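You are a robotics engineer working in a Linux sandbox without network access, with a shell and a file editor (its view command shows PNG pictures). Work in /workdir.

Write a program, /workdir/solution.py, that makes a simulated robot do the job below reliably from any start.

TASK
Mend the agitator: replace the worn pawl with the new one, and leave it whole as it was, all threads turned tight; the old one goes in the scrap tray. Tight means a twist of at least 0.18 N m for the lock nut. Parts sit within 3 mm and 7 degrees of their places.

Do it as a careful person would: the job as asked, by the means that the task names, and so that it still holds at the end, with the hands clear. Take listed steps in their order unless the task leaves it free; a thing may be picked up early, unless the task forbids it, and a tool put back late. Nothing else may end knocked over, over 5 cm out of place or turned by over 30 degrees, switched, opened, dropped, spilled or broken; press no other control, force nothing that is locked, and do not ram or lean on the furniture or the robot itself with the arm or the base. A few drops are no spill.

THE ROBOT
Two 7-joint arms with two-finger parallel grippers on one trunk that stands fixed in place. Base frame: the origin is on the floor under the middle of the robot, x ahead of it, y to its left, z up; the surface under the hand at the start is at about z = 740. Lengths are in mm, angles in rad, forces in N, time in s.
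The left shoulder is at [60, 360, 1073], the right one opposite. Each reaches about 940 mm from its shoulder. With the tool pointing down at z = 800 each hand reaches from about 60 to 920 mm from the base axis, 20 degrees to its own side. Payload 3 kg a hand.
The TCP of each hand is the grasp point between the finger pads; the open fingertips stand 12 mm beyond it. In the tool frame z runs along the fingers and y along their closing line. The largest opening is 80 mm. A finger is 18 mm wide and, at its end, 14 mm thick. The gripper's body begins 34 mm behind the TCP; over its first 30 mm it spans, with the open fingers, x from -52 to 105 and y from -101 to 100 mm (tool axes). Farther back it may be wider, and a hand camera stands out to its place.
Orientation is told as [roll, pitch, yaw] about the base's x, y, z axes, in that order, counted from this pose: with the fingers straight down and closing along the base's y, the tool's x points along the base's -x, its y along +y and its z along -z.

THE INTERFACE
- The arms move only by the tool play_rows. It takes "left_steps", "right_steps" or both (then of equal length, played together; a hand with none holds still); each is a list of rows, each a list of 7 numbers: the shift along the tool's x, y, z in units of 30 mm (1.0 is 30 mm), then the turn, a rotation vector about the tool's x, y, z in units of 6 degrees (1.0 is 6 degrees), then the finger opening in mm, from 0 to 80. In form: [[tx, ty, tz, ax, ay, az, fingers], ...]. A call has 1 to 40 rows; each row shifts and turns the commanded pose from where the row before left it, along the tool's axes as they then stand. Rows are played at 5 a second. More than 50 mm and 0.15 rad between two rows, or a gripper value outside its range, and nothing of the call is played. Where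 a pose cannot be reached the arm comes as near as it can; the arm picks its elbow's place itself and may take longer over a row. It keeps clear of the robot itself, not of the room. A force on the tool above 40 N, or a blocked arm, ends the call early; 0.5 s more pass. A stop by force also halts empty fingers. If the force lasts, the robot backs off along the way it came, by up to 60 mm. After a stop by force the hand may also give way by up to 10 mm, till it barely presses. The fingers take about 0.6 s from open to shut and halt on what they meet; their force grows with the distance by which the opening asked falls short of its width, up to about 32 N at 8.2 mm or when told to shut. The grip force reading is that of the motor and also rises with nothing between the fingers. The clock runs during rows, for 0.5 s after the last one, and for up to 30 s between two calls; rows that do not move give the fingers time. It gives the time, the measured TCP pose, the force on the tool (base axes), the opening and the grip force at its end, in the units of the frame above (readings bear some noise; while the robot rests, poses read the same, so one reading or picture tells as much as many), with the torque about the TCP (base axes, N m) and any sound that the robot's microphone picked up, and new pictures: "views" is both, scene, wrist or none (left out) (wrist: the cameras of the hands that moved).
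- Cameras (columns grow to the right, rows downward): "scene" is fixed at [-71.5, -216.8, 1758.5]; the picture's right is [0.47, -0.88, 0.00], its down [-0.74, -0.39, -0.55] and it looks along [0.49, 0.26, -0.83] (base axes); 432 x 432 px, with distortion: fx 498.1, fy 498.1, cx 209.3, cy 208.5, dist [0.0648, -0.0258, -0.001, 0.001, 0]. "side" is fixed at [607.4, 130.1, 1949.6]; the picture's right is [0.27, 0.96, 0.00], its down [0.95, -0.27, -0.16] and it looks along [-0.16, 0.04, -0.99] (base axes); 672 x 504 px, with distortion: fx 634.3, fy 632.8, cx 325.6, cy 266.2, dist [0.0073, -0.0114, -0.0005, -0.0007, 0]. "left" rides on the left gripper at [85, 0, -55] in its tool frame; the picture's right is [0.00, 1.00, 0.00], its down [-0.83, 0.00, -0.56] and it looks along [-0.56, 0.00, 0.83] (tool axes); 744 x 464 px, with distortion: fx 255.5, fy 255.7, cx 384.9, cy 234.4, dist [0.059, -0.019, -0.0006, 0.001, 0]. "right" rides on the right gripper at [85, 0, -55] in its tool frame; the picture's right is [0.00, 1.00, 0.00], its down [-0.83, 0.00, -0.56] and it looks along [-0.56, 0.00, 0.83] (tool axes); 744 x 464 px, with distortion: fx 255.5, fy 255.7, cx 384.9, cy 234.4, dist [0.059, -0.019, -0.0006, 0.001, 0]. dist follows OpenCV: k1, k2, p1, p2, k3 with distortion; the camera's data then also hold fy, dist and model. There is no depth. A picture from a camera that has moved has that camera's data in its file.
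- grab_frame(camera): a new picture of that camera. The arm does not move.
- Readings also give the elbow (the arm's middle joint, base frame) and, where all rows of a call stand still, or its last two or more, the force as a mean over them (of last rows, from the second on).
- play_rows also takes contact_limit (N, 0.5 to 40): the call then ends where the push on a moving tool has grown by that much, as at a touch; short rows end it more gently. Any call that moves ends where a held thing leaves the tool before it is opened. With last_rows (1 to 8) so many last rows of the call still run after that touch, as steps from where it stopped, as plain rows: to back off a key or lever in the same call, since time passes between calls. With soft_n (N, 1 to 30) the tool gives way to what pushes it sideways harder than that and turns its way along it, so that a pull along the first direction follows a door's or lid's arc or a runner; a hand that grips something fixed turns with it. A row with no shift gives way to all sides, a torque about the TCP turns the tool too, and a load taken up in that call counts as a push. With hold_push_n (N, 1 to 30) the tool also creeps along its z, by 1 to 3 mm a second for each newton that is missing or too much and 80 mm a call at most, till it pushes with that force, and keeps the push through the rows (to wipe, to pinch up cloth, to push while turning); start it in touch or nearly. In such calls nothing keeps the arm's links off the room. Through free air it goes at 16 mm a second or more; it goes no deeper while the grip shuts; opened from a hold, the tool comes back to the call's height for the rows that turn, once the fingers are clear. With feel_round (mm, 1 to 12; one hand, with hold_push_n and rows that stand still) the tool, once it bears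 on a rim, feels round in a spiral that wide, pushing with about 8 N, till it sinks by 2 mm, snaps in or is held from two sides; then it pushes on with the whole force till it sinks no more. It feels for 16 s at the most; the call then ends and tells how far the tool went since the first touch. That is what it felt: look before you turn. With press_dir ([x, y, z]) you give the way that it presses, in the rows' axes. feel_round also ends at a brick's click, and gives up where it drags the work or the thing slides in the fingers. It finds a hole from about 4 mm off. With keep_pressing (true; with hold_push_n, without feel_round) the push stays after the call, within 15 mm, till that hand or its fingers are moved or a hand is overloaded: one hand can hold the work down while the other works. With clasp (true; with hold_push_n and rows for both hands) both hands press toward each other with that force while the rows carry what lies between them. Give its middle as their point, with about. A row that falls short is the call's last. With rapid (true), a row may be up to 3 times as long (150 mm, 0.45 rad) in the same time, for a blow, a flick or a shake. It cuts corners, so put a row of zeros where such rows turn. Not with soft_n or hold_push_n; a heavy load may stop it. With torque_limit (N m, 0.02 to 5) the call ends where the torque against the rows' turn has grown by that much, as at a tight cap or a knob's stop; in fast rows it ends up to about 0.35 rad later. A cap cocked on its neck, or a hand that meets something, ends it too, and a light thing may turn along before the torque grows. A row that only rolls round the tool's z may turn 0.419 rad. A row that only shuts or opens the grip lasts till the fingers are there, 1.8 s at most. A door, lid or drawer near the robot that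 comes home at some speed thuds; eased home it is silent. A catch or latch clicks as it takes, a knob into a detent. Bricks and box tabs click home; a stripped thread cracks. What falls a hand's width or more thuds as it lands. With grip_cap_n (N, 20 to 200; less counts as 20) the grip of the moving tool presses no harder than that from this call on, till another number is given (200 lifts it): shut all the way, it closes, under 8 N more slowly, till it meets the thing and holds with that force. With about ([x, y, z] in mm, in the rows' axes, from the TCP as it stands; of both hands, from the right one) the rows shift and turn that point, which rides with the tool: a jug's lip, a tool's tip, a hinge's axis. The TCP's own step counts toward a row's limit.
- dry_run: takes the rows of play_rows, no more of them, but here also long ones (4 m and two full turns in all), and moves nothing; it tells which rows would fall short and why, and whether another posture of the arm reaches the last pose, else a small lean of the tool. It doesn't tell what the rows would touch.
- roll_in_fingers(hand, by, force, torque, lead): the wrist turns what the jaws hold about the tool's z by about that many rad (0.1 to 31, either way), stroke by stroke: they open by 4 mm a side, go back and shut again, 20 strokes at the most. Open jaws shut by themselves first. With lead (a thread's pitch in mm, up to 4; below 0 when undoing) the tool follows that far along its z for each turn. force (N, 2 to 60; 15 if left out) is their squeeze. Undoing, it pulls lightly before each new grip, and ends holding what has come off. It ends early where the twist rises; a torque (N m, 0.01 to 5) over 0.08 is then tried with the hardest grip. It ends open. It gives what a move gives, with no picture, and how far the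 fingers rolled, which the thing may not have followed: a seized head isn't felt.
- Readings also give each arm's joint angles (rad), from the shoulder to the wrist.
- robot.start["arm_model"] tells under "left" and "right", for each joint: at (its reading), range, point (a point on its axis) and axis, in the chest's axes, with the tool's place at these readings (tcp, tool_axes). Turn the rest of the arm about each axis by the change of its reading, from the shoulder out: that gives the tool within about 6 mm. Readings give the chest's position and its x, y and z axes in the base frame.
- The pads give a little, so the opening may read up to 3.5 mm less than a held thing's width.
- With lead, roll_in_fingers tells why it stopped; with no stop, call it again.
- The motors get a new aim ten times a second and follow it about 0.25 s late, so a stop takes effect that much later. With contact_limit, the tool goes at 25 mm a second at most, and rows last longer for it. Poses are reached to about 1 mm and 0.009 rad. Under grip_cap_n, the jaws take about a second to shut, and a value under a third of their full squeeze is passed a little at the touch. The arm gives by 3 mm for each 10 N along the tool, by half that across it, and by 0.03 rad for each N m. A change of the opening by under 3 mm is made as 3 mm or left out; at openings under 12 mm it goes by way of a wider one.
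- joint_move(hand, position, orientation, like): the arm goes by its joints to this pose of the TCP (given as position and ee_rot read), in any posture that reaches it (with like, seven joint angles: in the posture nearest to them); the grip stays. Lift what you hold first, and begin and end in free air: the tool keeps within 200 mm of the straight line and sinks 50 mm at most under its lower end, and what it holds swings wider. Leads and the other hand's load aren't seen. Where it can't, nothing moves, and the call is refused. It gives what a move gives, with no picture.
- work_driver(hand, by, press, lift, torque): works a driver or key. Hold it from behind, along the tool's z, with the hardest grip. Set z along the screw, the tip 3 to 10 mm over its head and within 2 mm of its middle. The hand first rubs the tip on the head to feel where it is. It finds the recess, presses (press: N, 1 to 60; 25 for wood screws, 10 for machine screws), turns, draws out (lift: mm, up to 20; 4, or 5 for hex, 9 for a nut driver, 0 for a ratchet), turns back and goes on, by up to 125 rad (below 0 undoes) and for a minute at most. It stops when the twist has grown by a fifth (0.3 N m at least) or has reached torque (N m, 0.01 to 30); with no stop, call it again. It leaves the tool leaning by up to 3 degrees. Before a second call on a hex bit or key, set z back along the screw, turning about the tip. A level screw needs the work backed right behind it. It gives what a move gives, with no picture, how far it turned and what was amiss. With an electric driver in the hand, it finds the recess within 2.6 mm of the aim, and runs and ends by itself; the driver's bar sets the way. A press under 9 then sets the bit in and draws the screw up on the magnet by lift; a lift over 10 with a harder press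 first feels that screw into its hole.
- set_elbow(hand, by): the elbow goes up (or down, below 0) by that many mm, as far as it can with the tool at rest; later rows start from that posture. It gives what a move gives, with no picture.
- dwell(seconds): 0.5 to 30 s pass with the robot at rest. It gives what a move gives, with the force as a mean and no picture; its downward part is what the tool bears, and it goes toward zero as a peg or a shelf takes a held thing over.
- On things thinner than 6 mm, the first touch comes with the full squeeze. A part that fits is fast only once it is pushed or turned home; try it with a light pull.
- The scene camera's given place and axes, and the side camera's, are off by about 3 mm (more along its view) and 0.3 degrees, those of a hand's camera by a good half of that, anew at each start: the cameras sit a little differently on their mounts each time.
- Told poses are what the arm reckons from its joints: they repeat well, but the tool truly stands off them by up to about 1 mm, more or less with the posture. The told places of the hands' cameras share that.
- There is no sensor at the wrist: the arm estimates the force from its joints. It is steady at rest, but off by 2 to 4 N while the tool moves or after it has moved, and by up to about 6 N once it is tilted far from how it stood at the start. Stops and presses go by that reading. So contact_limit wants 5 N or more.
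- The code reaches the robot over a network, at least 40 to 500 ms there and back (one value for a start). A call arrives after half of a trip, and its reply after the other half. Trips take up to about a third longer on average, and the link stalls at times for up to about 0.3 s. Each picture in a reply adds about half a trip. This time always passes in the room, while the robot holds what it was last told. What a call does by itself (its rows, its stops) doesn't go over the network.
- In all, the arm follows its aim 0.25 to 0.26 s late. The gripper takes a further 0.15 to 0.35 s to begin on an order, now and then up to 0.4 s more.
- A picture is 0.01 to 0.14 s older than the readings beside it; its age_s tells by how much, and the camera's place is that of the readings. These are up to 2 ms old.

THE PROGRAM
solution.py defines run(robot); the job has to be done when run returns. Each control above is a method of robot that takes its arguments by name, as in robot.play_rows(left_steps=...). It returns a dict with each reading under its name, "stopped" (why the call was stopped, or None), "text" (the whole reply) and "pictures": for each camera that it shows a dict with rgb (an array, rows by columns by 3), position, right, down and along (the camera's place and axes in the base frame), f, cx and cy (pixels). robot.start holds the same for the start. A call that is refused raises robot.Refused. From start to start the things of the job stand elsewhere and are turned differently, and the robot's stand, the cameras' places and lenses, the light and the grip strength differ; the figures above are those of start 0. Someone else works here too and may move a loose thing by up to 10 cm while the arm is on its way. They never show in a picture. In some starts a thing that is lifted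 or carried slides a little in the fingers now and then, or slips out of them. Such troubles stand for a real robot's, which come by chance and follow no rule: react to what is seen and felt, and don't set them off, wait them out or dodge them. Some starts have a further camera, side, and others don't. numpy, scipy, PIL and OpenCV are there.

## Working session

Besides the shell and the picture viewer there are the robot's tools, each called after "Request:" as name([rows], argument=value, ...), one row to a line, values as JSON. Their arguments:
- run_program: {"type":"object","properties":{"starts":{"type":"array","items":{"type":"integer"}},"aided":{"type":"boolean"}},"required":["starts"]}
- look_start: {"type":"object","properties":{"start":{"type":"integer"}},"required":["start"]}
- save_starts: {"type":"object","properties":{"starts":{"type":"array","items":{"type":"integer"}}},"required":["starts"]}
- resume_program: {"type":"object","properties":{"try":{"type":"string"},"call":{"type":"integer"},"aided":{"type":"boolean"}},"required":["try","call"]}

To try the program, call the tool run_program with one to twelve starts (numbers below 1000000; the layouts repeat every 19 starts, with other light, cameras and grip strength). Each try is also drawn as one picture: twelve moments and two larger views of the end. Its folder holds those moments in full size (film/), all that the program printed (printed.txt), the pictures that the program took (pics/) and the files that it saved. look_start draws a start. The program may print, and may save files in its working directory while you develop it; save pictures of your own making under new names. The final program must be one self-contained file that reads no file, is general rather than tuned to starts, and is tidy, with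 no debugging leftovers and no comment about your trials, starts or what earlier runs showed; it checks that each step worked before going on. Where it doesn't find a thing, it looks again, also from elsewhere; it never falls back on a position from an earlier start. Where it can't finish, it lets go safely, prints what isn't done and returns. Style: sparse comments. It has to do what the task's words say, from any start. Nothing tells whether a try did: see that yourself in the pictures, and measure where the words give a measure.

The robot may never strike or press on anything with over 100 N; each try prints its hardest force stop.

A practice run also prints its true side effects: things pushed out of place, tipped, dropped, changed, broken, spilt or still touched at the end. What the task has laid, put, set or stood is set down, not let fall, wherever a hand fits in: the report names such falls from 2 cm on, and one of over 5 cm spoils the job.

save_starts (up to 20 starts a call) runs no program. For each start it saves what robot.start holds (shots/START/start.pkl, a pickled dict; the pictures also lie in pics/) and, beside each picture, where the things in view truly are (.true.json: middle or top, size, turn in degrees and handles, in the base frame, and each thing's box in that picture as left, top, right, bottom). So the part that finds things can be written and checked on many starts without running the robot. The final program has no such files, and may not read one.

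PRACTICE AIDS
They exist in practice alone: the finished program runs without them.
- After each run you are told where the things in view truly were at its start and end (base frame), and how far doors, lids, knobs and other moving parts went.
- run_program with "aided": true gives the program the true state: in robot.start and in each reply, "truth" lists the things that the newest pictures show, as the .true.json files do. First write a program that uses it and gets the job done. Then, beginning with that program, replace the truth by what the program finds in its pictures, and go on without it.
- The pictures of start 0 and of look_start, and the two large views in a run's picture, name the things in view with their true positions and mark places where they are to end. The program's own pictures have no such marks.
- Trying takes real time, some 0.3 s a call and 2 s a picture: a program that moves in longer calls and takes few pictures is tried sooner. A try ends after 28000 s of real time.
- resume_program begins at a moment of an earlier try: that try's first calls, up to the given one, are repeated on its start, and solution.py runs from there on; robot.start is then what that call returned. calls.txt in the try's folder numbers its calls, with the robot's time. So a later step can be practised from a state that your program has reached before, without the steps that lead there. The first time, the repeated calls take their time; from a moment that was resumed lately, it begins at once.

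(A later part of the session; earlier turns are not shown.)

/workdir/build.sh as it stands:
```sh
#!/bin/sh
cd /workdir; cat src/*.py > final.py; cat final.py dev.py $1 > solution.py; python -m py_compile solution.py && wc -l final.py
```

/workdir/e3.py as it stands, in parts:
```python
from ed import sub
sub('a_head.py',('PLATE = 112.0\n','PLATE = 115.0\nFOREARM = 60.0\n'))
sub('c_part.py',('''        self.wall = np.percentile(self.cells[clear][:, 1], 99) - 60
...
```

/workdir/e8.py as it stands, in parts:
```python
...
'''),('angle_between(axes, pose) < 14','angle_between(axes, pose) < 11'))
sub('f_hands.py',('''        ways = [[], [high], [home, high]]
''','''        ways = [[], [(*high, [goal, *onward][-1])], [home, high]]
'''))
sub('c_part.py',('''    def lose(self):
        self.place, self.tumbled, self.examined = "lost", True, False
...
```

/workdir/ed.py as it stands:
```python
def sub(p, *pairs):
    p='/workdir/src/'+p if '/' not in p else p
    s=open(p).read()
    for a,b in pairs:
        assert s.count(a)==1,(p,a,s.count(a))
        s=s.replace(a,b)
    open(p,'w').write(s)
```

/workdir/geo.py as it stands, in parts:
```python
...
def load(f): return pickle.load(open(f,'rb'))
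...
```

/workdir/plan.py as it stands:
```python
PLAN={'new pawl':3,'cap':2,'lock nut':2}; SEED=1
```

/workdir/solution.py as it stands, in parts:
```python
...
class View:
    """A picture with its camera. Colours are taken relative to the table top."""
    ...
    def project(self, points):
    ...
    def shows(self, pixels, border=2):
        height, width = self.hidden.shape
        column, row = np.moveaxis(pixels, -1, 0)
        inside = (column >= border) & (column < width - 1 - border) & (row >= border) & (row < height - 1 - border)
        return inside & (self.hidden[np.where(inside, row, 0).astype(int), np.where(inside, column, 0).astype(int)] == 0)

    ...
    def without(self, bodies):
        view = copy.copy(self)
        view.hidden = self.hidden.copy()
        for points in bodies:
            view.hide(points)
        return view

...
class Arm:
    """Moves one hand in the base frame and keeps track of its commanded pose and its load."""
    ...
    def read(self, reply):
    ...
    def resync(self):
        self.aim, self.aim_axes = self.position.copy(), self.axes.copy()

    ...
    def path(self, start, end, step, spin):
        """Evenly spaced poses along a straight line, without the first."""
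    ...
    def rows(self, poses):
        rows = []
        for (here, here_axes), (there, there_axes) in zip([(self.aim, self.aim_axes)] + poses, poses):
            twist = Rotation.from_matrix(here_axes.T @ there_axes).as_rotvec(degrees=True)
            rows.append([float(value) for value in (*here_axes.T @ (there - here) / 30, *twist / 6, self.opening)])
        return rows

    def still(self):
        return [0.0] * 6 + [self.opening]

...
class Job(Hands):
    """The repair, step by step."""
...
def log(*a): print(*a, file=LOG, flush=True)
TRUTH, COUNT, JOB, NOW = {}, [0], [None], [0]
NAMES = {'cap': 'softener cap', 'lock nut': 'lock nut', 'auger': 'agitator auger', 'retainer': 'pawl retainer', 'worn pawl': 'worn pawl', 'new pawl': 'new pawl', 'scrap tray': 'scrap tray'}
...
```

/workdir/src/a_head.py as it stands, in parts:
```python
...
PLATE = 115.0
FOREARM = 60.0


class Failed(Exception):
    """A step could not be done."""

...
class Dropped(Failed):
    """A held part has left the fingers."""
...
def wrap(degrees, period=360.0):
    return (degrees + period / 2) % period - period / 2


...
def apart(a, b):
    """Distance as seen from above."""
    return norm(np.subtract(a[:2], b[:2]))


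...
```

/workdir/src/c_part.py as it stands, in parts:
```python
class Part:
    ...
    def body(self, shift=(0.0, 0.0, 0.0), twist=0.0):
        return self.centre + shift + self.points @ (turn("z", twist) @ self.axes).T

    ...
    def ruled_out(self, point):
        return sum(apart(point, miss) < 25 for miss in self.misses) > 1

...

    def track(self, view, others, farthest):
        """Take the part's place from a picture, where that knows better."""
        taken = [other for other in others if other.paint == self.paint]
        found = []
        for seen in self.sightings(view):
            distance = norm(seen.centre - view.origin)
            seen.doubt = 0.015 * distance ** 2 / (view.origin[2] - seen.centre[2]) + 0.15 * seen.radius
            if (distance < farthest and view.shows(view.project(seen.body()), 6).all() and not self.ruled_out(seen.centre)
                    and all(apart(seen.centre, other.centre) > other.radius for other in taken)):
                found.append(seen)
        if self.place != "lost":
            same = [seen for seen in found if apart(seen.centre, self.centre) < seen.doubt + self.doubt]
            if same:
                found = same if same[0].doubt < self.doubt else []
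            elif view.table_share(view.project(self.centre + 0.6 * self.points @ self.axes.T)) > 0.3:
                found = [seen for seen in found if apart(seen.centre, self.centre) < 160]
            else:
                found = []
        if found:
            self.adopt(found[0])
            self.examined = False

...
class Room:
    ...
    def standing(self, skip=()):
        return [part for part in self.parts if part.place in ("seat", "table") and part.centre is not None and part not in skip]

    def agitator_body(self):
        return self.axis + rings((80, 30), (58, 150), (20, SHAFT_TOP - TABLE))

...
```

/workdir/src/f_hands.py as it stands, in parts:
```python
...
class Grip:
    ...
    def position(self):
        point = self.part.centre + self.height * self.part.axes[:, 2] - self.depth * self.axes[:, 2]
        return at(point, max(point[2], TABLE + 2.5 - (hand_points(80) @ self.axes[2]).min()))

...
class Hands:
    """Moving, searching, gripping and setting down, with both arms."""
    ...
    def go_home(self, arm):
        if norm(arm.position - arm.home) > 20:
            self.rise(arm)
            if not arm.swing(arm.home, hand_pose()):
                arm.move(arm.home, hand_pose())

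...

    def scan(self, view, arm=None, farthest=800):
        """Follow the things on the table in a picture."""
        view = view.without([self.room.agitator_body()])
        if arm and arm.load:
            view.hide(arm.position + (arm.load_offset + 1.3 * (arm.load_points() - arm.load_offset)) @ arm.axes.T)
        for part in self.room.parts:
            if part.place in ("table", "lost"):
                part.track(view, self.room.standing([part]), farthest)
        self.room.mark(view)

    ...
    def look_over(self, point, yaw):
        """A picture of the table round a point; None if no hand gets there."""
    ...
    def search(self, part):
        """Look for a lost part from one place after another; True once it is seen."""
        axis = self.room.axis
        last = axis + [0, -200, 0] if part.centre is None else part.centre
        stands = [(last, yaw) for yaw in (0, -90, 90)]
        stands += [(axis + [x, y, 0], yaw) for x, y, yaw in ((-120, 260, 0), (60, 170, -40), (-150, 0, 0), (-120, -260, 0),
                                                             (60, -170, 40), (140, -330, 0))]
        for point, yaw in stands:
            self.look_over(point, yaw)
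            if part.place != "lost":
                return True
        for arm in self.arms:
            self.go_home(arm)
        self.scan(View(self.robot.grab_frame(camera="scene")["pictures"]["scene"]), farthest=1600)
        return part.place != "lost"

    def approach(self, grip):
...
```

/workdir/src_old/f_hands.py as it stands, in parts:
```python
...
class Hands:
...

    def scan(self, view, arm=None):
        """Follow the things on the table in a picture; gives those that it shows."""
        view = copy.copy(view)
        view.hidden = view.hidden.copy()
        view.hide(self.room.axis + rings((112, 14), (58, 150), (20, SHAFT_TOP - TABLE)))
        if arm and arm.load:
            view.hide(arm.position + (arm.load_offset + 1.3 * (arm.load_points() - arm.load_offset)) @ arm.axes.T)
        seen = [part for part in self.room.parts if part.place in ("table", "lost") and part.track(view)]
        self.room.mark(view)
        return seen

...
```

```bash
cd /workdir && cat > e9.py <<'E'
from ed import sub
sub('c_part.py',
('''    def track(self, view, others, farthest):
        """Take the part's place from a picture, where that knows better."""''',
'''    def track(self, view, others, farthest, least_shown):
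        """Take the part's place from a picture, where that knows better."""'''),
('''            if (distance < farthest and view.shows(view.project(seen.body()), 6).all() and not self.ruled_out(seen.centre)
''','''            shown = view.shows(view.project(seen.body()), 6).mean()
            if (distance < farthest and shown >= least_shown and not self.ruled_out(seen.centre)
'''))
sub('f_hands.py',
('''    def scan(self, view, arm=None, farthest=800):''','''    def scan(self, view, arm=None):'''),
('''part.track(view, self.room.standing([part]), farthest)''','''part.track(view, self.room.standing([part]), 800, 1.0)'''),
('''        stands = [(last, yaw) for yaw in (0, -90, 90)]
        stands += [(axis + [x, y, 0], yaw) for x, y, yaw in ((-120, 260, 0), (60, 170, -40), (-150, 0, 0), (-120, -260, 0),
                                                             (60, -170, 40), (140, -330, 0))]
        for point, yaw in stands:
            self.look_over(point, yaw)
            if part.place != "lost":
                return True
        for arm in self.arms:
            self.go_home(arm)
        self.scan(View(self.robot.grab_frame(camera="scene")["pictures"]["scene"]), farthest=1600)
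        return part.place != "lost"
''','''        stands = sorted(((axis + [x, y, 0], yaw) for x, y, yaw in SEARCH_STANDS), key=lambda stand: apart(stand[0], last))
        views = []
        for point, yaw in [(last, yaw) for yaw in (0, -90, 90)] + stands:
            views.append(self.look_over(point, yaw))
            if part.place != "lost":
                return True
        for arm in self.arms:
            self.go_home(arm)
        scene = View(self.robot.grab_frame(camera="scene")["pictures"]["scene"])
        for least_shown in (1.0, 0.5):
            for view in filter(None, views + [scene]):
                part.track(view.without([self.room.agitator_body()]), self.room.standing([part]), 1600, least_shown)
                if part.place != "lost":
                    return True
        return False
'''))
sub('a_head.py',
('''FOREARM = 60.0
''','''FOREARM = 60.0
# Places round the agitator from which the whole table can be seen: x, y and the hand's yaw.
SEARCH_STANDS = [(-160, 0, 0), (-160, 260, 0), (-160, -260, 0), (-160, 500, 0), (-160, -500, 0),
                 (60, 170, -40), (60, -170, 40), (140, -330, 0)]
'''))
E
python e9.py
cat > slipper.py <<'E'


RNG, SLIPPED = [None], {}
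_hold = Hands.hold
def hold(s, arm, part):
    _hold(s, arm, part)
    rng = RNG[0]; arm.held_at, arm.held_from = NOW[0], arm.position.copy()
    arm.slip_in = rng.uniform(1, 11) if rng.random() < CHANCE.get(part.name, 0) * 0.5 ** SLIPPED.get(part.name, 0) else None
Hands.hold = hold
_play = Arm.play
def play(s, rows, **o):
    if s.load and s.slip_in is not None and not o and any(any(r[:6]) for r in rows):
        k = max(0, int((s.slip_in - (NOW[0] - s.held_at)) / 0.2))
        risen = s.position[2] - s.held_from[2] + sum((s.axes @ r[:3])[2] * 30 for r in rows[:k])
        if k < len(rows) and (risen > 12 or apart(s.position, s.held_from) > 30):
            part, s.load, s.slip_in = s.load, None, None
            SLIPPED[part.name] = SLIPPED.get(part.name, 0) + 1
            s.opening = min(80.0, s.load_width + 10)
            _play(s, rows[:k] + [r[:6] + [s.opening] for r in (rows[k:] + [s.still()] * 4)[:4]][:40 - k])
            part.centre = s.position + s.axes @ s.load_offset
            s.resync()
            log(f'TOSS {part.name} h={(part.centre - JOB[0].room.axis).round()} t={NOW[0]:.0f}')
            raise Dropped(s, part)
    return _play(s, rows, **o)
Arm.play = play
_take = Job.take
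def take(s, part, grips):
    grip = _take(s, part, grips); t = TRUTH.get(NAMES[part.name])
    if part.name in SLIPPED and t: log(f'TAKEN {part.name} ttilt {t[2]} yawerr {wrap(part.yaw - t[1]):.0f} t={NOW[0]:.0f}')
    return grip
Job.take = take
def print(*a):
    log('PRINT', *a)
    if not str(a[0]).startswith(('Trying', 'Not done')): __import__('builtins').print(*a)
_run2 = run
def run(robot):
    RNG[0] = np.random.default_rng(int(abs(robot.start['left_position'][0] * 1000 + robot.start['right_position'][1] * 10)) + SEED)
    _run2(robot)
E
echo "CHANCE={'cap':.15,'lock nut':.3,'auger':.6,'retainer':.6,'worn pawl':.8,'new pawl':.5}; SEED=1" > plan.py
./build.sh "slipper.py plan.py" && python -c "import ast;ast.parse(open('solution.py').read())"
```

```text
1617 final.py
```

Request:
run_program(starts=[0,1,2,3,4,6,7,8,9,10,12,16], aided=true)

```text
start 0: the program crashed; ended at 0 s after 0 calls; force stops 0; side effects: none; picture: runs/026_start0/film.png
truly, at the start (base frame, mm): new pawl middle [352.0, -161.0, 748.0], turned -77.0 degrees; agitator auger middle [460.0, 110.0, 883.0], turned -90.0 degrees; softener cap middle [460.0, 110.0, 952.0], turned -90.0 degrees; scrap tray top [649.0, -118.0, 744.0], turned -112.0 degrees; scrap tray middle [649.0, -118.0, 754.0], turned -112.0 degrees
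truly, at the end (base frame, mm): new pawl middle [352.0, -161.0, 748.0], turned -77.0 degrees; agitator auger middle [460.0, 110.0, 883.0], turned -90.0 degrees; softener cap middle [460.0, 110.0, 952.0], turned -90.0 degrees; scrap tray top [649.0, -118.0, 744.0], turned -112.0 degrees; scrap tray middle [649.0, -118.0, 754.0], turned -112.0 degrees
Traceback (most recent call last):
  File "solution.py", line 1707, in run
    try: _run(Spy(robot))
         ~~~~^^^^^^^^^^^^
  File "solution.py", line 1603, in run
    job = Job(robot)
  File "solution.py", line 1703, in init
    JOB[0] = s; note(robot.start); _init(s, robot); log('mounts', s.left.mount, s.right.mount, s.left.calibrated, s.right.calibrated)
                ~~~~^^^^^^^^^^^^^
  File "solution.py", line 1632, in note
    if TRUTH.get(t['name']) != k: log('      truth', t['name'], *k)
                                  ~~~^^^^^^^^^^^^^^^^^^^^^^^^^^^^^^
  File "solution.py", line 1624, in log
    def log(*a): print(*a, file=LOG, flush=True)
                 ~~~~~^^^^^^^^^^^^^^^^^^^^^^^^^^
TypeError: print() got an unexpected keyword argument 'file'

During handling of the above exception, another exception occurred:

Traceback (most recent call last):
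  File "solution.py", line 1747, in run
    _run2(robot)
    ~~~~~^^^^^^^
  File "solution.py", line 1709, in run
    log(traceback.format_exc()); print('CRASH', traceback.format_exc()[-400:])
    ~~~^^^^^^^^^^^^^^^^^^^^^^^^
  File "solution.py", line 1624, in log
    def log(*a): print(*a, file=LOG, flush=True)
                 ~~~~~^^^^^^^^^^^^^^^^^^^^^^^^^^
TypeError: print() got an unexpected keyword argument 'file'

start 1: the program crashed; ended at 0 s after 0 calls; force stops 0; side effects: none; picture: runs/026_start1/film.png
truly, at the start (base frame, mm): new pawl middle [565.0, -59.0, 748.0], turned 7.0 degrees; agitator auger middle [660.0, 160.0, 883.0], turned -90.0 degrees; softener cap middle [660.0, 160.0, 952.0], turned -90.0 degrees; scrap tray top [861.0, -110.0, 744.0], turned -67.0 degrees
truly, at the end (base frame, mm): new pawl middle [565.0, -59.0, 748.0], turned 7.0 degrees; agitator auger middle [660.0, 160.0, 883.0], turned -90.0 degrees; softener cap middle [660.0, 160.0, 952.0], turned -90.0 degrees; scrap tray top [861.0, -110.0, 744.0], turned -67.0 degrees
Traceback (most recent call last):
  File "solution.py", line 1707, in run
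    try: _run(Spy(robot))
         ~~~~^^^^^^^^^^^^
  File "solution.py", line 1603, in run
    job = Job(robot)
  File "solution.py", line 1703, in init
    JOB[0] = s; note(robot.start); _init(s, robot); log('mounts', s.left.mount, s.right.mount, s.left.calibrated, s.right.calibrated)
                ~~~~^^^^^^^^^^^^^
  File "solution.py", line 1632, in note
    if TRUTH.get(t['name']) != k: log('      truth', t['name'], *k)
                                  ~~~^^^^^^^^^^^^^^^^^^^^^^^^^^^^^^
  File "solution.py", line 1624, in log
    def log(*a): print(*a, file=LOG, flush=True)
                 ~~~~~^^^^^^^^^^^^^^^^^^^^^^^^^^
TypeError: print() got an unexpected keyword argument 'file'

During handling of the above exception, another exception occurred:

Traceback (most recent call last):
  File "solution.py", line 1747, in run
    _run2(robot)
    ~~~~~^^^^^^^
  File "solution.py", line 1709, in run
    log(traceback.format_exc()); print('CRASH', traceback.format_exc()[-400:])
    ~~~^^^^^^^^^^^^^^^^^^^^^^^^
  File "solution.py", line 1624, in log
    def log(*a): print(*a, file=LOG, flush=True)
                 ~~~~~^^^^^^^^^^^^^^^^^^^^^^^^^^
TypeError: print() got an unexpected keyword argument 'file'

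start 2: the program crashed; ended at 0 s after 0 calls; force stops 0; side effects: none; picture: runs/026_start2/film.png
truly, at the start (base frame, mm): new pawl middle [460.0, 172.0, 748.0], turned -27.0 degrees; agitator auger middle [660.0, 260.0, 883.0], turned -90.0 degrees; softener cap middle [660.0, 260.0, 952.0], turned -90.0 degrees; scrap tray top [684.0, 23.0, 744.0], turned -17.0 degrees; scrap tray middle [684.0, 23.0, 754.0], turned -17.0 degrees
truly, at the end (base frame, mm): new pawl middle [460.0, 172.0, 748.0], turned -27.0 degrees; agitator auger middle [660.0, 260.0, 883.0], turned -90.0 degrees; softener cap middle [660.0, 260.0, 952.0], turned -90.0 degrees; scrap tray top [684.0, 23.0, 744.0], turned -17.0 degrees; scrap tray middle [684.0, 23.0, 754.0], turned -17.0 degrees
Traceback (most recent call last):
  File "solution.py", line 1707, in run
    try: _run(Spy(robot))
         ~~~~^^^^^^^^^^^^
  File "solution.py", line 1603, in run
    job = Job(robot)
  File "solution.py", line 1703, in init
    JOB[0] = s; note(robot.start); _init(s, robot); log('mounts', s.left.mount, s.right.mount, s.left.calibrated, s.right.calibrated)
                ~~~~^^^^^^^^^^^^^
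  File "solution.py", line 1632, in note
    if TRUTH.get(t['name']) != k: log('      truth', t['name'], *k)
                                  ~~~^^^^^^^^^^^^^^^^^^^^^^^^^^^^^^
  File "solution.py", line 1624, in log
    def log(*a): print(*a, file=LOG, flush=True)
                 ~~~~~^^^^^^^^^^^^^^^^^^^^^^^^^^
TypeError: print() got an unexpected keyword argument 'file'

During handling of the above exception, another exception occurred:

Traceback (most recent call last):
  File "solution.py", line 1747, in run
    _run2(robot)
    ~~~~~^^^^^^^
  File "solution.py", line 1709, in run
    log(traceback.format_exc()); print('CRASH', traceback.format_exc()[-400:])
    ~~~^^^^^^^^^^^^^^^^^^^^^^^^
  File "solution.py", line 1624, in log
    def log(*a): print(*a, file=LOG, flush=True)
                 ~~~~~^^^^^^^^^^^^^^^^^^^^^^^^^^
TypeError: print() got an unexpected keyword argument 'file'

start 3: the program crashed; ended at 0 s after 0 calls; force stops 0; side effects: none; picture: runs/026_start3/film.png
truly, at the start (base frame, mm): new pawl middle [575.0, 1.0, 748.0], turned 112.0 degrees; agitator auger middle [560.0, 160.0, 883.0], turned -90.0 degrees; softener cap middle [560.0, 160.0, 952.0], turned -90.0 degrees; scrap tray top [503.0, -96.0, 744.0], turned -84.0 degrees; scrap tray middle [503.0, -96.0, 754.0], turned -84.0 degrees
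truly, at the end (base frame, mm): new pawl middle [575.0, 1.0, 748.0], turned 112.0 degrees; agitator auger middle [560.0, 160.0, 883.0], turned -90.0 degrees; softener cap middle [560.0, 160.0, 952.0], turned -90.0 degrees; scrap tray top [503.0, -96.0, 744.0], turned -84.0 degrees; scrap tray middle [503.0, -96.0, 754.0], turned -84.0 degrees
Traceback (most recent call last):
  File "solution.py", line 1707, in run
    try: _run(Spy(robot))
         ~~~~^^^^^^^^^^^^
  File "solution.py", line 1603, in run
    job = Job(robot)
  File "solution.py", line 1703, in init
    JOB[0] = s; note(robot.start); _init(s, robot); log('mounts', s.left.mount, s.right.mount, s.left.calibrated, s.right.calibrated)
                ~~~~^^^^^^^^^^^^^
  File "solution.py", line 1632, in note
    if TRUTH.get(t['name']) != k: log('      truth', t['name'], *k)
                                  ~~~^^^^^^^^^^^^^^^^^^^^^^^^^^^^^^
  File "solution.py", line 1624, in log
    def log(*a): print(*a, file=LOG, flush=True)
                 ~~~~~^^^^^^^^^^^^^^^^^^^^^^^^^^
TypeError: print() got an unexpected keyword argument 'file'

During handling of the above exception, another exception occurred:

Traceback (most recent call last):
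  File "solution.py", line 1747, in run
    _run2(robot)
    ~~~~~^^^^^^^
  File "solution.py", line 1709, in run
    log(traceback.format_exc()); print('CRASH', traceback.format_exc()[-400:])
    ~~~^^^^^^^^^^^^^^^^^^^^^^^^
  File "solution.py", line 1624, in log
    def log(*a): print(*a, file=LOG, flush=True)
                 ~~~~~^^^^^^^^^^^^^^^^^^^^^^^^^^
TypeError: print() got an unexpected keyword argument 'file'

start 4: the program crashed; ended at 0 s after 0 calls; force stops 0; side effects: none; picture: runs/026_start4/film.png
truly, at the start (base frame, mm): new pawl middle [427.0, -99.0, 748.0], turned 122.0 degrees; agitator auger middle [610.0, 210.0, 883.0], turned -90.0 degrees; softener cap middle [610.0, 210.0, 952.0], turned -90.0 degrees; scrap tray top [677.0, -43.0, 744.0], turned 119.0 degrees; scrap tray middle [677.0, -43.0, 754.0], turned 119.0 degrees
truly, at the end (base frame, mm): new pawl middle [427.0, -99.0, 748.0], turned 122.0 degrees; agitator auger middle [610.0, 210.0, 883.0], turned -90.0 degrees; softener cap middle [610.0, 210.0, 952.0], turned -90.0 degrees; scrap tray top [677.0, -43.0, 744.0], turned 119.0 degrees; scrap tray middle [677.0, -43.0, 754.0], turned 119.0 degrees
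Traceback (most recent call last):
  File "solution.py", line 1707, in run
    try: _run(Spy(robot))
         ~~~~^^^^^^^^^^^^
  File "solution.py", line 1603, in run
    job = Job(robot)
  File "solution.py", line 1703, in init
    JOB[0] = s; note(robot.start); _init(s, robot); log('mounts', s.left.mount, s.right.mount, s.left.calibrated, s.right.calibrated)
                ~~~~^^^^^^^^^^^^^
  File "solution.py", line 1632, in note
    if TRUTH.get(t['name']) != k: log('      truth', t['name'], *k)
                                  ~~~^^^^^^^^^^^^^^^^^^^^^^^^^^^^^^
  File "solution.py", line 1624, in log
    def log(*a): print(*a, file=LOG, flush=True)
                 ~~~~~^^^^^^^^^^^^^^^^^^^^^^^^^^
TypeError: print() got an unexpected keyword argument 'file'

During handling of the above exception, another exception occurred:

Traceback (most recent call last):
  File "solution.py", line 1747, in run
    _run2(robot)
    ~~~~~^^^^^^^
  File "solution.py", line 1709, in run
    log(traceback.format_exc()); print('CRASH', traceback.format_exc()[-400:])
    ~~~^^^^^^^^^^^^^^^^^^^^^^^^
  File "solution.py", line 1624, in log
    def log(*a): print(*a, file=LOG, flush=True)
                 ~~~~~^^^^^^^^^^^^^^^^^^^^^^^^^^
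TypeError: print() got an unexpected keyword argument 'file'

start 6: the program crashed; ended at 0 s after 0 calls; force stops 0; side effects: none; picture: runs/026_start6/film.png
truly, at the start (base frame, mm): new pawl middle [580.0, 107.0, 748.0], turned -48.0 degrees; agitator auger middle [610.0, 260.0, 883.0], turned -90.0 degrees; softener cap middle [610.0, 260.0, 952.0], turned -90.0 degrees; scrap tray top [590.0, -93.0, 744.0], turned -2.0 degrees; agitator base middle [610.0, 260.0, 847.0], turned -90.0 degrees
truly, at the end (base frame, mm): new pawl middle [580.0, 107.0, 748.0], turned -48.0 degrees; agitator auger middle [610.0, 260.0, 883.0], turned -90.0 degrees; softener cap middle [610.0, 260.0, 952.0], turned -90.0 degrees; scrap tray top [590.0, -93.0, 744.0], turned -2.0 degrees; agitator base middle [610.0, 260.0, 847.0], turned -90.0 degrees
Traceback (most recent call last):
  File "solution.py", line 1707, in run
    try: _run(Spy(robot))
         ~~~~^^^^^^^^^^^^
  File "solution.py", line 1603, in run
    job = Job(robot)
  File "solution.py", line 1703, in init
    JOB[0] = s; note(robot.start); _init(s, robot); log('mounts', s.left.mount, s.right.mount, s.left.calibrated, s.right.calibrated)
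                ~~~~^^^^^^^^^^^^^
  File "solution.py", line 1632, in note
    if TRUTH.get(t['name']) != k: log('      truth', t['name'], *k)
                                  ~~~^^^^^^^^^^^^^^^^^^^^^^^^^^^^^^
  File "solution.py", line 1624, in log
    def log(*a): print(*a, file=LOG, flush=True)
                 ~~~~~^^^^^^^^^^^^^^^^^^^^^^^^^^
TypeError: print() got an unexpected keyword argument 'file'

During handling of the above exception, another exception occurred:

Traceback (most recent call last):
  File "solution.py", line 1747, in run
    _run2(robot)
    ~~~~~^^^^^^^
  File "solution.py", line 1709, in run
    log(traceback.format_exc()); print('CRASH', traceback.format_exc()[-400:])
    ~~~^^^^^^^^^^^^^^^^^^^^^^^^
  File "solution.py", line 1624, in log
    def log(*a): print(*a, file=LOG, flush=True)
                 ~~~~~^^^^^^^^^^^^^^^^^^^^^^^^^^
TypeError: print() got an unexpected keyword argument 'file'

start 7: the program crashed; ended at 0 s after 0 calls; force stops 0; side effects: none; picture: runs/026_start7/film.png
truly, at the start (base frame, mm): new pawl middle [593.0, -22.0, 748.0], turned -7.0 degrees; agitator auger middle [660.0, 310.0, 883.0], turned -90.0 degrees; softener cap middle [660.0, 310.0, 952.0], turned -90.0 degrees; scrap tray top [727.0, 94.0, 744.0], turned -60.0 degrees
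truly, at the end (base frame, mm): new pawl middle [593.0, -22.0, 748.0], turned -7.0 degrees; agitator auger middle [660.0, 310.0, 883.0], turned -90.0 degrees; softener cap middle [660.0, 310.0, 952.0], turned -90.0 degrees; scrap tray top [727.0, 94.0, 744.0], turned -60.0 degrees
Traceback (most recent call last):
  File "solution.py", line 1707, in run
    try: _run(Spy(robot))
         ~~~~^^^^^^^^^^^^
  File "solution.py", line 1603, in run
    job = Job(robot)
  File "solution.py", line 1703, in init
    JOB[0] = s; note(robot.start); _init(s, robot); log('mounts', s.left.mount, s.right.mount, s.left.calibrated, s.right.calibrated)
                ~~~~^^^^^^^^^^^^^
  File "solution.py", line 1632, in note
    if TRUTH.get(t['name']) != k: log('      truth', t['name'], *k)
                                  ~~~^^^^^^^^^^^^^^^^^^^^^^^^^^^^^^
  File "solution.py", line 1624, in log
    def log(*a): print(*a, file=LOG, flush=True)
                 ~~~~~^^^^^^^^^^^^^^^^^^^^^^^^^^
TypeError: print() got an unexpected keyword argument 'file'

During handling of the above exception, another exception occurred:

Traceback (most recent call last):
  File "solution.py", line 1747, in run
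    _run2(robot)
    ~~~~~^^^^^^^
  File "solution.py", line 1709, in run
    log(traceback.format_exc()); print('CRASH', traceback.format_exc()[-400:])
    ~~~^^^^^^^^^^^^^^^^^^^^^^^^
  File "solution.py", line 1624, in log
    def log(*a): print(*a, file=LOG, flush=True)
                 ~~~~~^^^^^^^^^^^^^^^^^^^^^^^^^^
TypeError: print() got an unexpected keyword argument 'file'

start 8: the program crashed; ended at 0 s after 0 calls; force stops 0; side effects: none; picture: runs/026_start8/film.png
truly, at the start (base frame, mm): new pawl middle [820.0, 2.0, 748.0], turned -148.0 degrees; agitator auger middle [760.0, 210.0, 883.0], turned -90.0 degrees; softener cap middle [760.0, 210.0, 952.0], turned -90.0 degrees; scrap tray top [706.0, -110.0, 744.0], turned -147.0 degrees
truly, at the end (base frame, mm): new pawl middle [820.0, 2.0, 748.0], turned -148.0 degrees; agitator auger middle [760.0, 210.0, 883.0], turned -90.0 degrees; softener cap middle [760.0, 210.0, 952.0], turned -90.0 degrees; scrap tray top [706.0, -110.0, 744.0], turned -147.0 degrees
Traceback (most recent call last):
  File "solution.py", line 1707, in run
    try: _run(Spy(robot))
         ~~~~^^^^^^^^^^^^
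  File "solution.py", line 1603, in run
    job = Job(robot)
  File "solution.py", line 1703, in init
    JOB[0] = s; note(robot.start); _init(s, robot); log('mounts', s.left.mount, s.right.mount, s.left.calibrated, s.right.calibrated)
                ~~~~^^^^^^^^^^^^^
  File "solution.py", line 1632, in note
    if TRUTH.get(t['name']) != k: log('      truth', t['name'], *k)
                                  ~~~^^^^^^^^^^^^^^^^^^^^^^^^^^^^^^
  File "solution.py", line 1624, in log
    def log(*a): print(*a, file=LOG, flush=True)
                 ~~~~~^^^^^^^^^^^^^^^^^^^^^^^^^^
TypeError: print() got an unexpected keyword argument 'file'

During handling of the above exception, another exception occurred:

Traceback (most recent call last):
  File "solution.py", line 1747, in run
    _run2(robot)
    ~~~~~^^^^^^^
  File "solution.py", line 1709, in run
    log(traceback.format_exc()); print('CRASH', traceback.format_exc()[-400:])
    ~~~^^^^^^^^^^^^^^^^^^^^^^^^
  File "solution.py", line 1624, in log
    def log(*a): print(*a, file=LOG, flush=True)
                 ~~~~~^^^^^^^^^^^^^^^^^^^^^^^^^^
TypeError: print() got an unexpected keyword argument 'file'

start 9: the program crashed; ended at 0 s after 0 calls; force stops 0; side effects: none; picture: runs/026_start9/film.png
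truly, at the start (base frame, mm): new pawl middle [525.0, -64.0, 748.0], turned 104.0 degrees; agitator auger middle [610.0, 160.0, 883.0], turned -90.0 degrees; softener cap middle [610.0, 160.0, 952.0], turned -90.0 degrees; scrap tray top [684.0, -19.0, 744.0], turned -180.0 degrees; agitator base middle [610.0, 160.0, 847.0], turned -90.0 degrees; scrap tray middle [684.0, -19.0, 754.0], turned -180.0 degrees
truly, at the end (base frame, mm): new pawl middle [525.0, -64.0, 748.0], turned 104.0 degrees; agitator auger middle [610.0, 160.0, 883.0], turned -90.0 degrees; softener cap middle [610.0, 160.0, 952.0], turned -90.0 degrees; scrap tray top [684.0, -19.0, 744.0], turned -180.0 degrees; agitator base middle [610.0, 160.0, 847.0], turned -90.0 degrees; scrap tray middle [684.0, -19.0, 754.0], turned -180.0 degrees
Traceback (most recent call last):
  File "solution.py", line 1707, in run
    try: _run(Spy(robot))
         ~~~~^^^^^^^^^^^^
  File "solution.py", line 1603, in run
    job = Job(robot)
  File "solution.py", line 1703, in init
    JOB[0] = s; note(robot.start); _init(s, robot); log('mounts', s.left.mount, s.right.mount, s.left.calibrated, s.right.calibrated)
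                ~~~~^^^^^^^^^^^^^
  File "solution.py", line 1632, in note
    if TRUTH.get(t['name']) != k: log('      truth', t['name'], *k)
                                  ~~~^^^^^^^^^^^^^^^^^^^^^^^^^^^^^^
  File "solution.py", line 1624, in log
    def log(*a): print(*a, file=LOG, flush=True)
                 ~~~~~^^^^^^^^^^^^^^^^^^^^^^^^^^
TypeError: print() got an unexpected keyword argument 'file'

During handling of the above exception, another exception occurred:

Traceback (most recent call last):
  File "solution.py", line 1747, in run
    _run2(robot)
    ~~~~~^^^^^^^
  File "solution.py", line 1709, in run
    log(traceback.format_exc()); print('CRASH', traceback.format_exc()[-400:])
    ~~~^^^^^^^^^^^^^^^^^^^^^^^^
  File "solution.py", line 1624, in log
    def log(*a): print(*a, file=LOG, flush=True)
                 ~~~~~^^^^^^^^^^^^^^^^^^^^^^^^^^
TypeError: print() got an unexpected keyword argument 'file'

start 10: the program crashed; ended at 0 s after 0 calls; force stops 0; side effects: none; picture: runs/026_start10/film.png
truly, at the start (base frame, mm): new pawl middle [573.0, -141.0, 748.0], turned -61.0 degrees; agitator auger middle [760.0, 110.0, 883.0], turned -90.0 degrees; softener cap middle [760.0, 110.0, 952.0], turned -90.0 degrees; scrap tray top [823.0, -106.0, 744.0], turned 166.0 degrees
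truly, at the end (base frame, mm): new pawl middle [573.0, -141.0, 748.0], turned -61.0 degrees; agitator auger middle [760.0, 110.0, 883.0], turned -90.0 degrees; softener cap middle [760.0, 110.0, 952.0], turned -90.0 degrees; scrap tray top [823.0, -106.0, 744.0], turned 166.0 degrees
Traceback (most recent call last):
  File "solution.py", line 1707, in run
    try: _run(Spy(robot))
         ~~~~^^^^^^^^^^^^
  File "solution.py", line 1603, in run
    job = Job(robot)
  File "solution.py", line 1703, in init
    JOB[0] = s; note(robot.start); _init(s, robot); log('mounts', s.left.mount, s.right.mount, s.left.calibrated, s.right.calibrated)
                ~~~~^^^^^^^^^^^^^
  File "solution.py", line 1632, in note
    if TRUTH.get(t['name']) != k: log('      truth', t['name'], *k)
                                  ~~~^^^^^^^^^^^^^^^^^^^^^^^^^^^^^^
  File "solution.py", line 1624, in log
    def log(*a): print(*a, file=LOG, flush=True)
                 ~~~~~^^^^^^^^^^^^^^^^^^^^^^^^^^
TypeError: print() got an unexpected keyword argument 'file'

During handling of the above exception, another exception occurred:

Traceback (most recent call last):
  File "solution.py", line 1747, in run
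    _run2(robot)
    ~~~~~^^^^^^^
  File "solution.py", line 1709, in run
    log(traceback.format_exc()); print('CRASH', traceback.format_exc()[-400:])
    ~~~^^^^^^^^^^^^^^^^^^^^^^^^
  File "solution.py", line 1624, in log
    def log(*a): print(*a, file=LOG, flush=True)
                 ~~~~~^^^^^^^^^^^^^^^^^^^^^^^^^^
TypeError: print() got an unexpected keyword argument 'file'

start 12: the program crashed; ended at 0 s after 0 calls; force stops 0; side effects: none; picture: runs/026_start12/film.png
truly, at the start (base frame, mm): new pawl middle [400.0, 72.0, 748.0], turned -169.0 degrees; agitator auger middle [560.0, 110.0, 883.0], turned -90.0 degrees; softener cap middle [560.0, 110.0, 952.0], turned -90.0 degrees; scrap tray top [561.0, -195.0, 744.0], turned -99.0 degrees; scrap tray middle [561.0, -195.0, 754.0], turned -99.0 degrees; agitator base middle [560.0, 110.0, 847.0], turned -90.0 degrees
truly, at the end (base frame, mm): new pawl middle [400.0, 72.0, 748.0], turned -169.0 degrees; agitator auger middle [560.0, 110.0, 883.0], turned -90.0 degrees; softener cap middle [560.0, 110.0, 952.0], turned -90.0 degrees; scrap tray top [561.0, -195.0, 744.0], turned -99.0 degrees; scrap tray middle [561.0, -195.0, 754.0], turned -99.0 degrees; agitator base middle [560.0, 110.0, 847.0], turned -90.0 degrees
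Traceback (most recent call last):
  File "solution.py", line 1707, in run
    try: _run(Spy(robot))
         ~~~~^^^^^^^^^^^^
  File "solution.py", line 1603, in run
    job = Job(robot)
  File "solution.py", line 1703, in init
    JOB[0] = s; note(robot.start); _init(s, robot); log('mounts', s.left.mount, s.right.mount, s.left.calibrated, s.right.calibrated)
                ~~~~^^^^^^^^^^^^^
  File "solution.py", line 1632, in note
    if TRUTH.get(t['name']) != k: log('      truth', t['name'], *k)
                                  ~~~^^^^^^^^^^^^^^^^^^^^^^^^^^^^^^
  File "solution.py", line 1624, in log
    def log(*a): print(*a, file=LOG, flush=True)
                 ~~~~~^^^^^^^^^^^^^^^^^^^^^^^^^^
TypeError: print() got an unexpected keyword argument 'file'

During handling of the above exception, another exception occurred:

Traceback (most recent call last):
  File "solution.py", line 1747, in run
    _run2(robot)
    ~~~~~^^^^^^^
  File "solution.py", line 1709, in run
    log(traceback.format_exc()); print('CRASH', traceback.format_exc()[-400:])
    ~~~^^^^^^^^^^^^^^^^^^^^^^^^
  File "solution.py", line 1624, in log
    def log(*a): print(*a, file=LOG, flush=True)
                 ~~~~~^^^^^^^^^^^^^^^^^^^^^^^^^^
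TypeError: print() got an unexpected keyword argument 'file'

start 16: the program crashed; ended at 0 s after 0 calls; force stops 0; side effects: none; picture: runs/026_start16/film.png
truly, at the start (base frame, mm): new pawl middle [423.0, -5.0, 748.0], turned 131.0 degrees; agitator auger middle [510.0, 160.0, 883.0], turned -90.0 degrees; softener cap middle [510.0, 160.0, 952.0], turned -90.0 degrees; scrap tray top [479.0, -151.0, 744.0], turned -11.0 degrees; agitator base middle [510.0, 160.0, 847.0], turned -90.0 degrees
truly, at the end (base frame, mm): new pawl middle [423.0, -5.0, 748.0], turned 131.0 degrees; agitator auger middle [510.0, 160.0, 883.0], turned -90.0 degrees; softener cap middle [510.0, 160.0, 952.0], turned -90.0 degrees; scrap tray top [479.0, -151.0, 744.0], turned -11.0 degrees; agitator base middle [510.0, 160.0, 847.0], turned -90.0 degrees
Traceback (most recent call last):
  File "solution.py", line 1707, in run
    try: _run(Spy(robot))
         ~~~~^^^^^^^^^^^^
  File "solution.py", line 1603, in run
    job = Job(robot)
  File "solution.py", line 1703, in init
    JOB[0] = s; note(robot.start); _init(s, robot); log('mounts', s.left.mount, s.right.mount, s.left.calibrated, s.right.calibrated)
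                ~~~~^^^^^^^^^^^^^
  File "solution.py", line 1632, in note
    if TRUTH.get(t['name']) != k: log('      truth', t['name'], *k)
                                  ~~~^^^^^^^^^^^^^^^^^^^^^^^^^^^^^^
  File "solution.py", line 1624, in log
    def log(*a): print(*a, file=LOG, flush=True)
                 ~~~~~^^^^^^^^^^^^^^^^^^^^^^^^^^
TypeError: print() got an unexpected keyword argument 'file'

During handling of the above exception, another exception occurred:

Traceback (most recent call last):
  File "solution.py", line 1747, in run
    _run2(robot)
    ~~~~~^^^^^^^
  File "solution.py", line 1709, in run
    log(traceback.format_exc()); print('CRASH', traceback.format_exc()[-400:])
    ~~~^^^^^^^^^^^^^^^^^^^^^^^^
  File "solution.py", line 1624, in log
    def log(*a): print(*a, file=LOG, flush=True)
                 ~~~~~^^^^^^^^^^^^^^^^^^^^^^^^^^
TypeError: print() got an unexpected keyword argument 'file'
```

```bash
cd /workdir && python - <<'E'
s=open('slipper.py').read()
s=s.replace('''def print(*a):
    log('PRINT', *a)
    if not str(a[0]).startswith(('Trying', 'Not done')): __import__('builtins').print(*a)''','''def print(*a, **k):
    if not k: log('PRINT', *a)
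    if k or not str(a[0]).startswith(('Trying', 'Not done')): __import__('builtins').print(*a, **k)''')
open('slipper.py','w').write(s)
E
cat > smoke.py <<'E'
import pickle,runpy,os,tempfile
src=os.path.abspath('solution.py'); os.chdir(tempfile.mkdtemp())
class Stop(BaseException): pass
class R:
    start=pickle.load(open('/workdir/shots/0/start.pkl','rb'))
    class Refused(Exception): pass
    def __getattr__(s,n):
        def f(**k): raise Stop(n)
        return f
try: runpy.run_path(src)['run'](R())
except Stop as e: print('smoke ok, first call',e)
E
cat build.sh; echo 'python smoke.py' >> build.sh; ./build.sh "slipper.py plan.py"; rm -rf runs/026_*
```

```text
#!/bin/sh
cd /workdir; cat src/*.py > final.py; cat final.py dev.py $1 > solution.py; python -m py_compile solution.py && wc -l final.py
1617 final.py
smoke ok, first call joint_move
```

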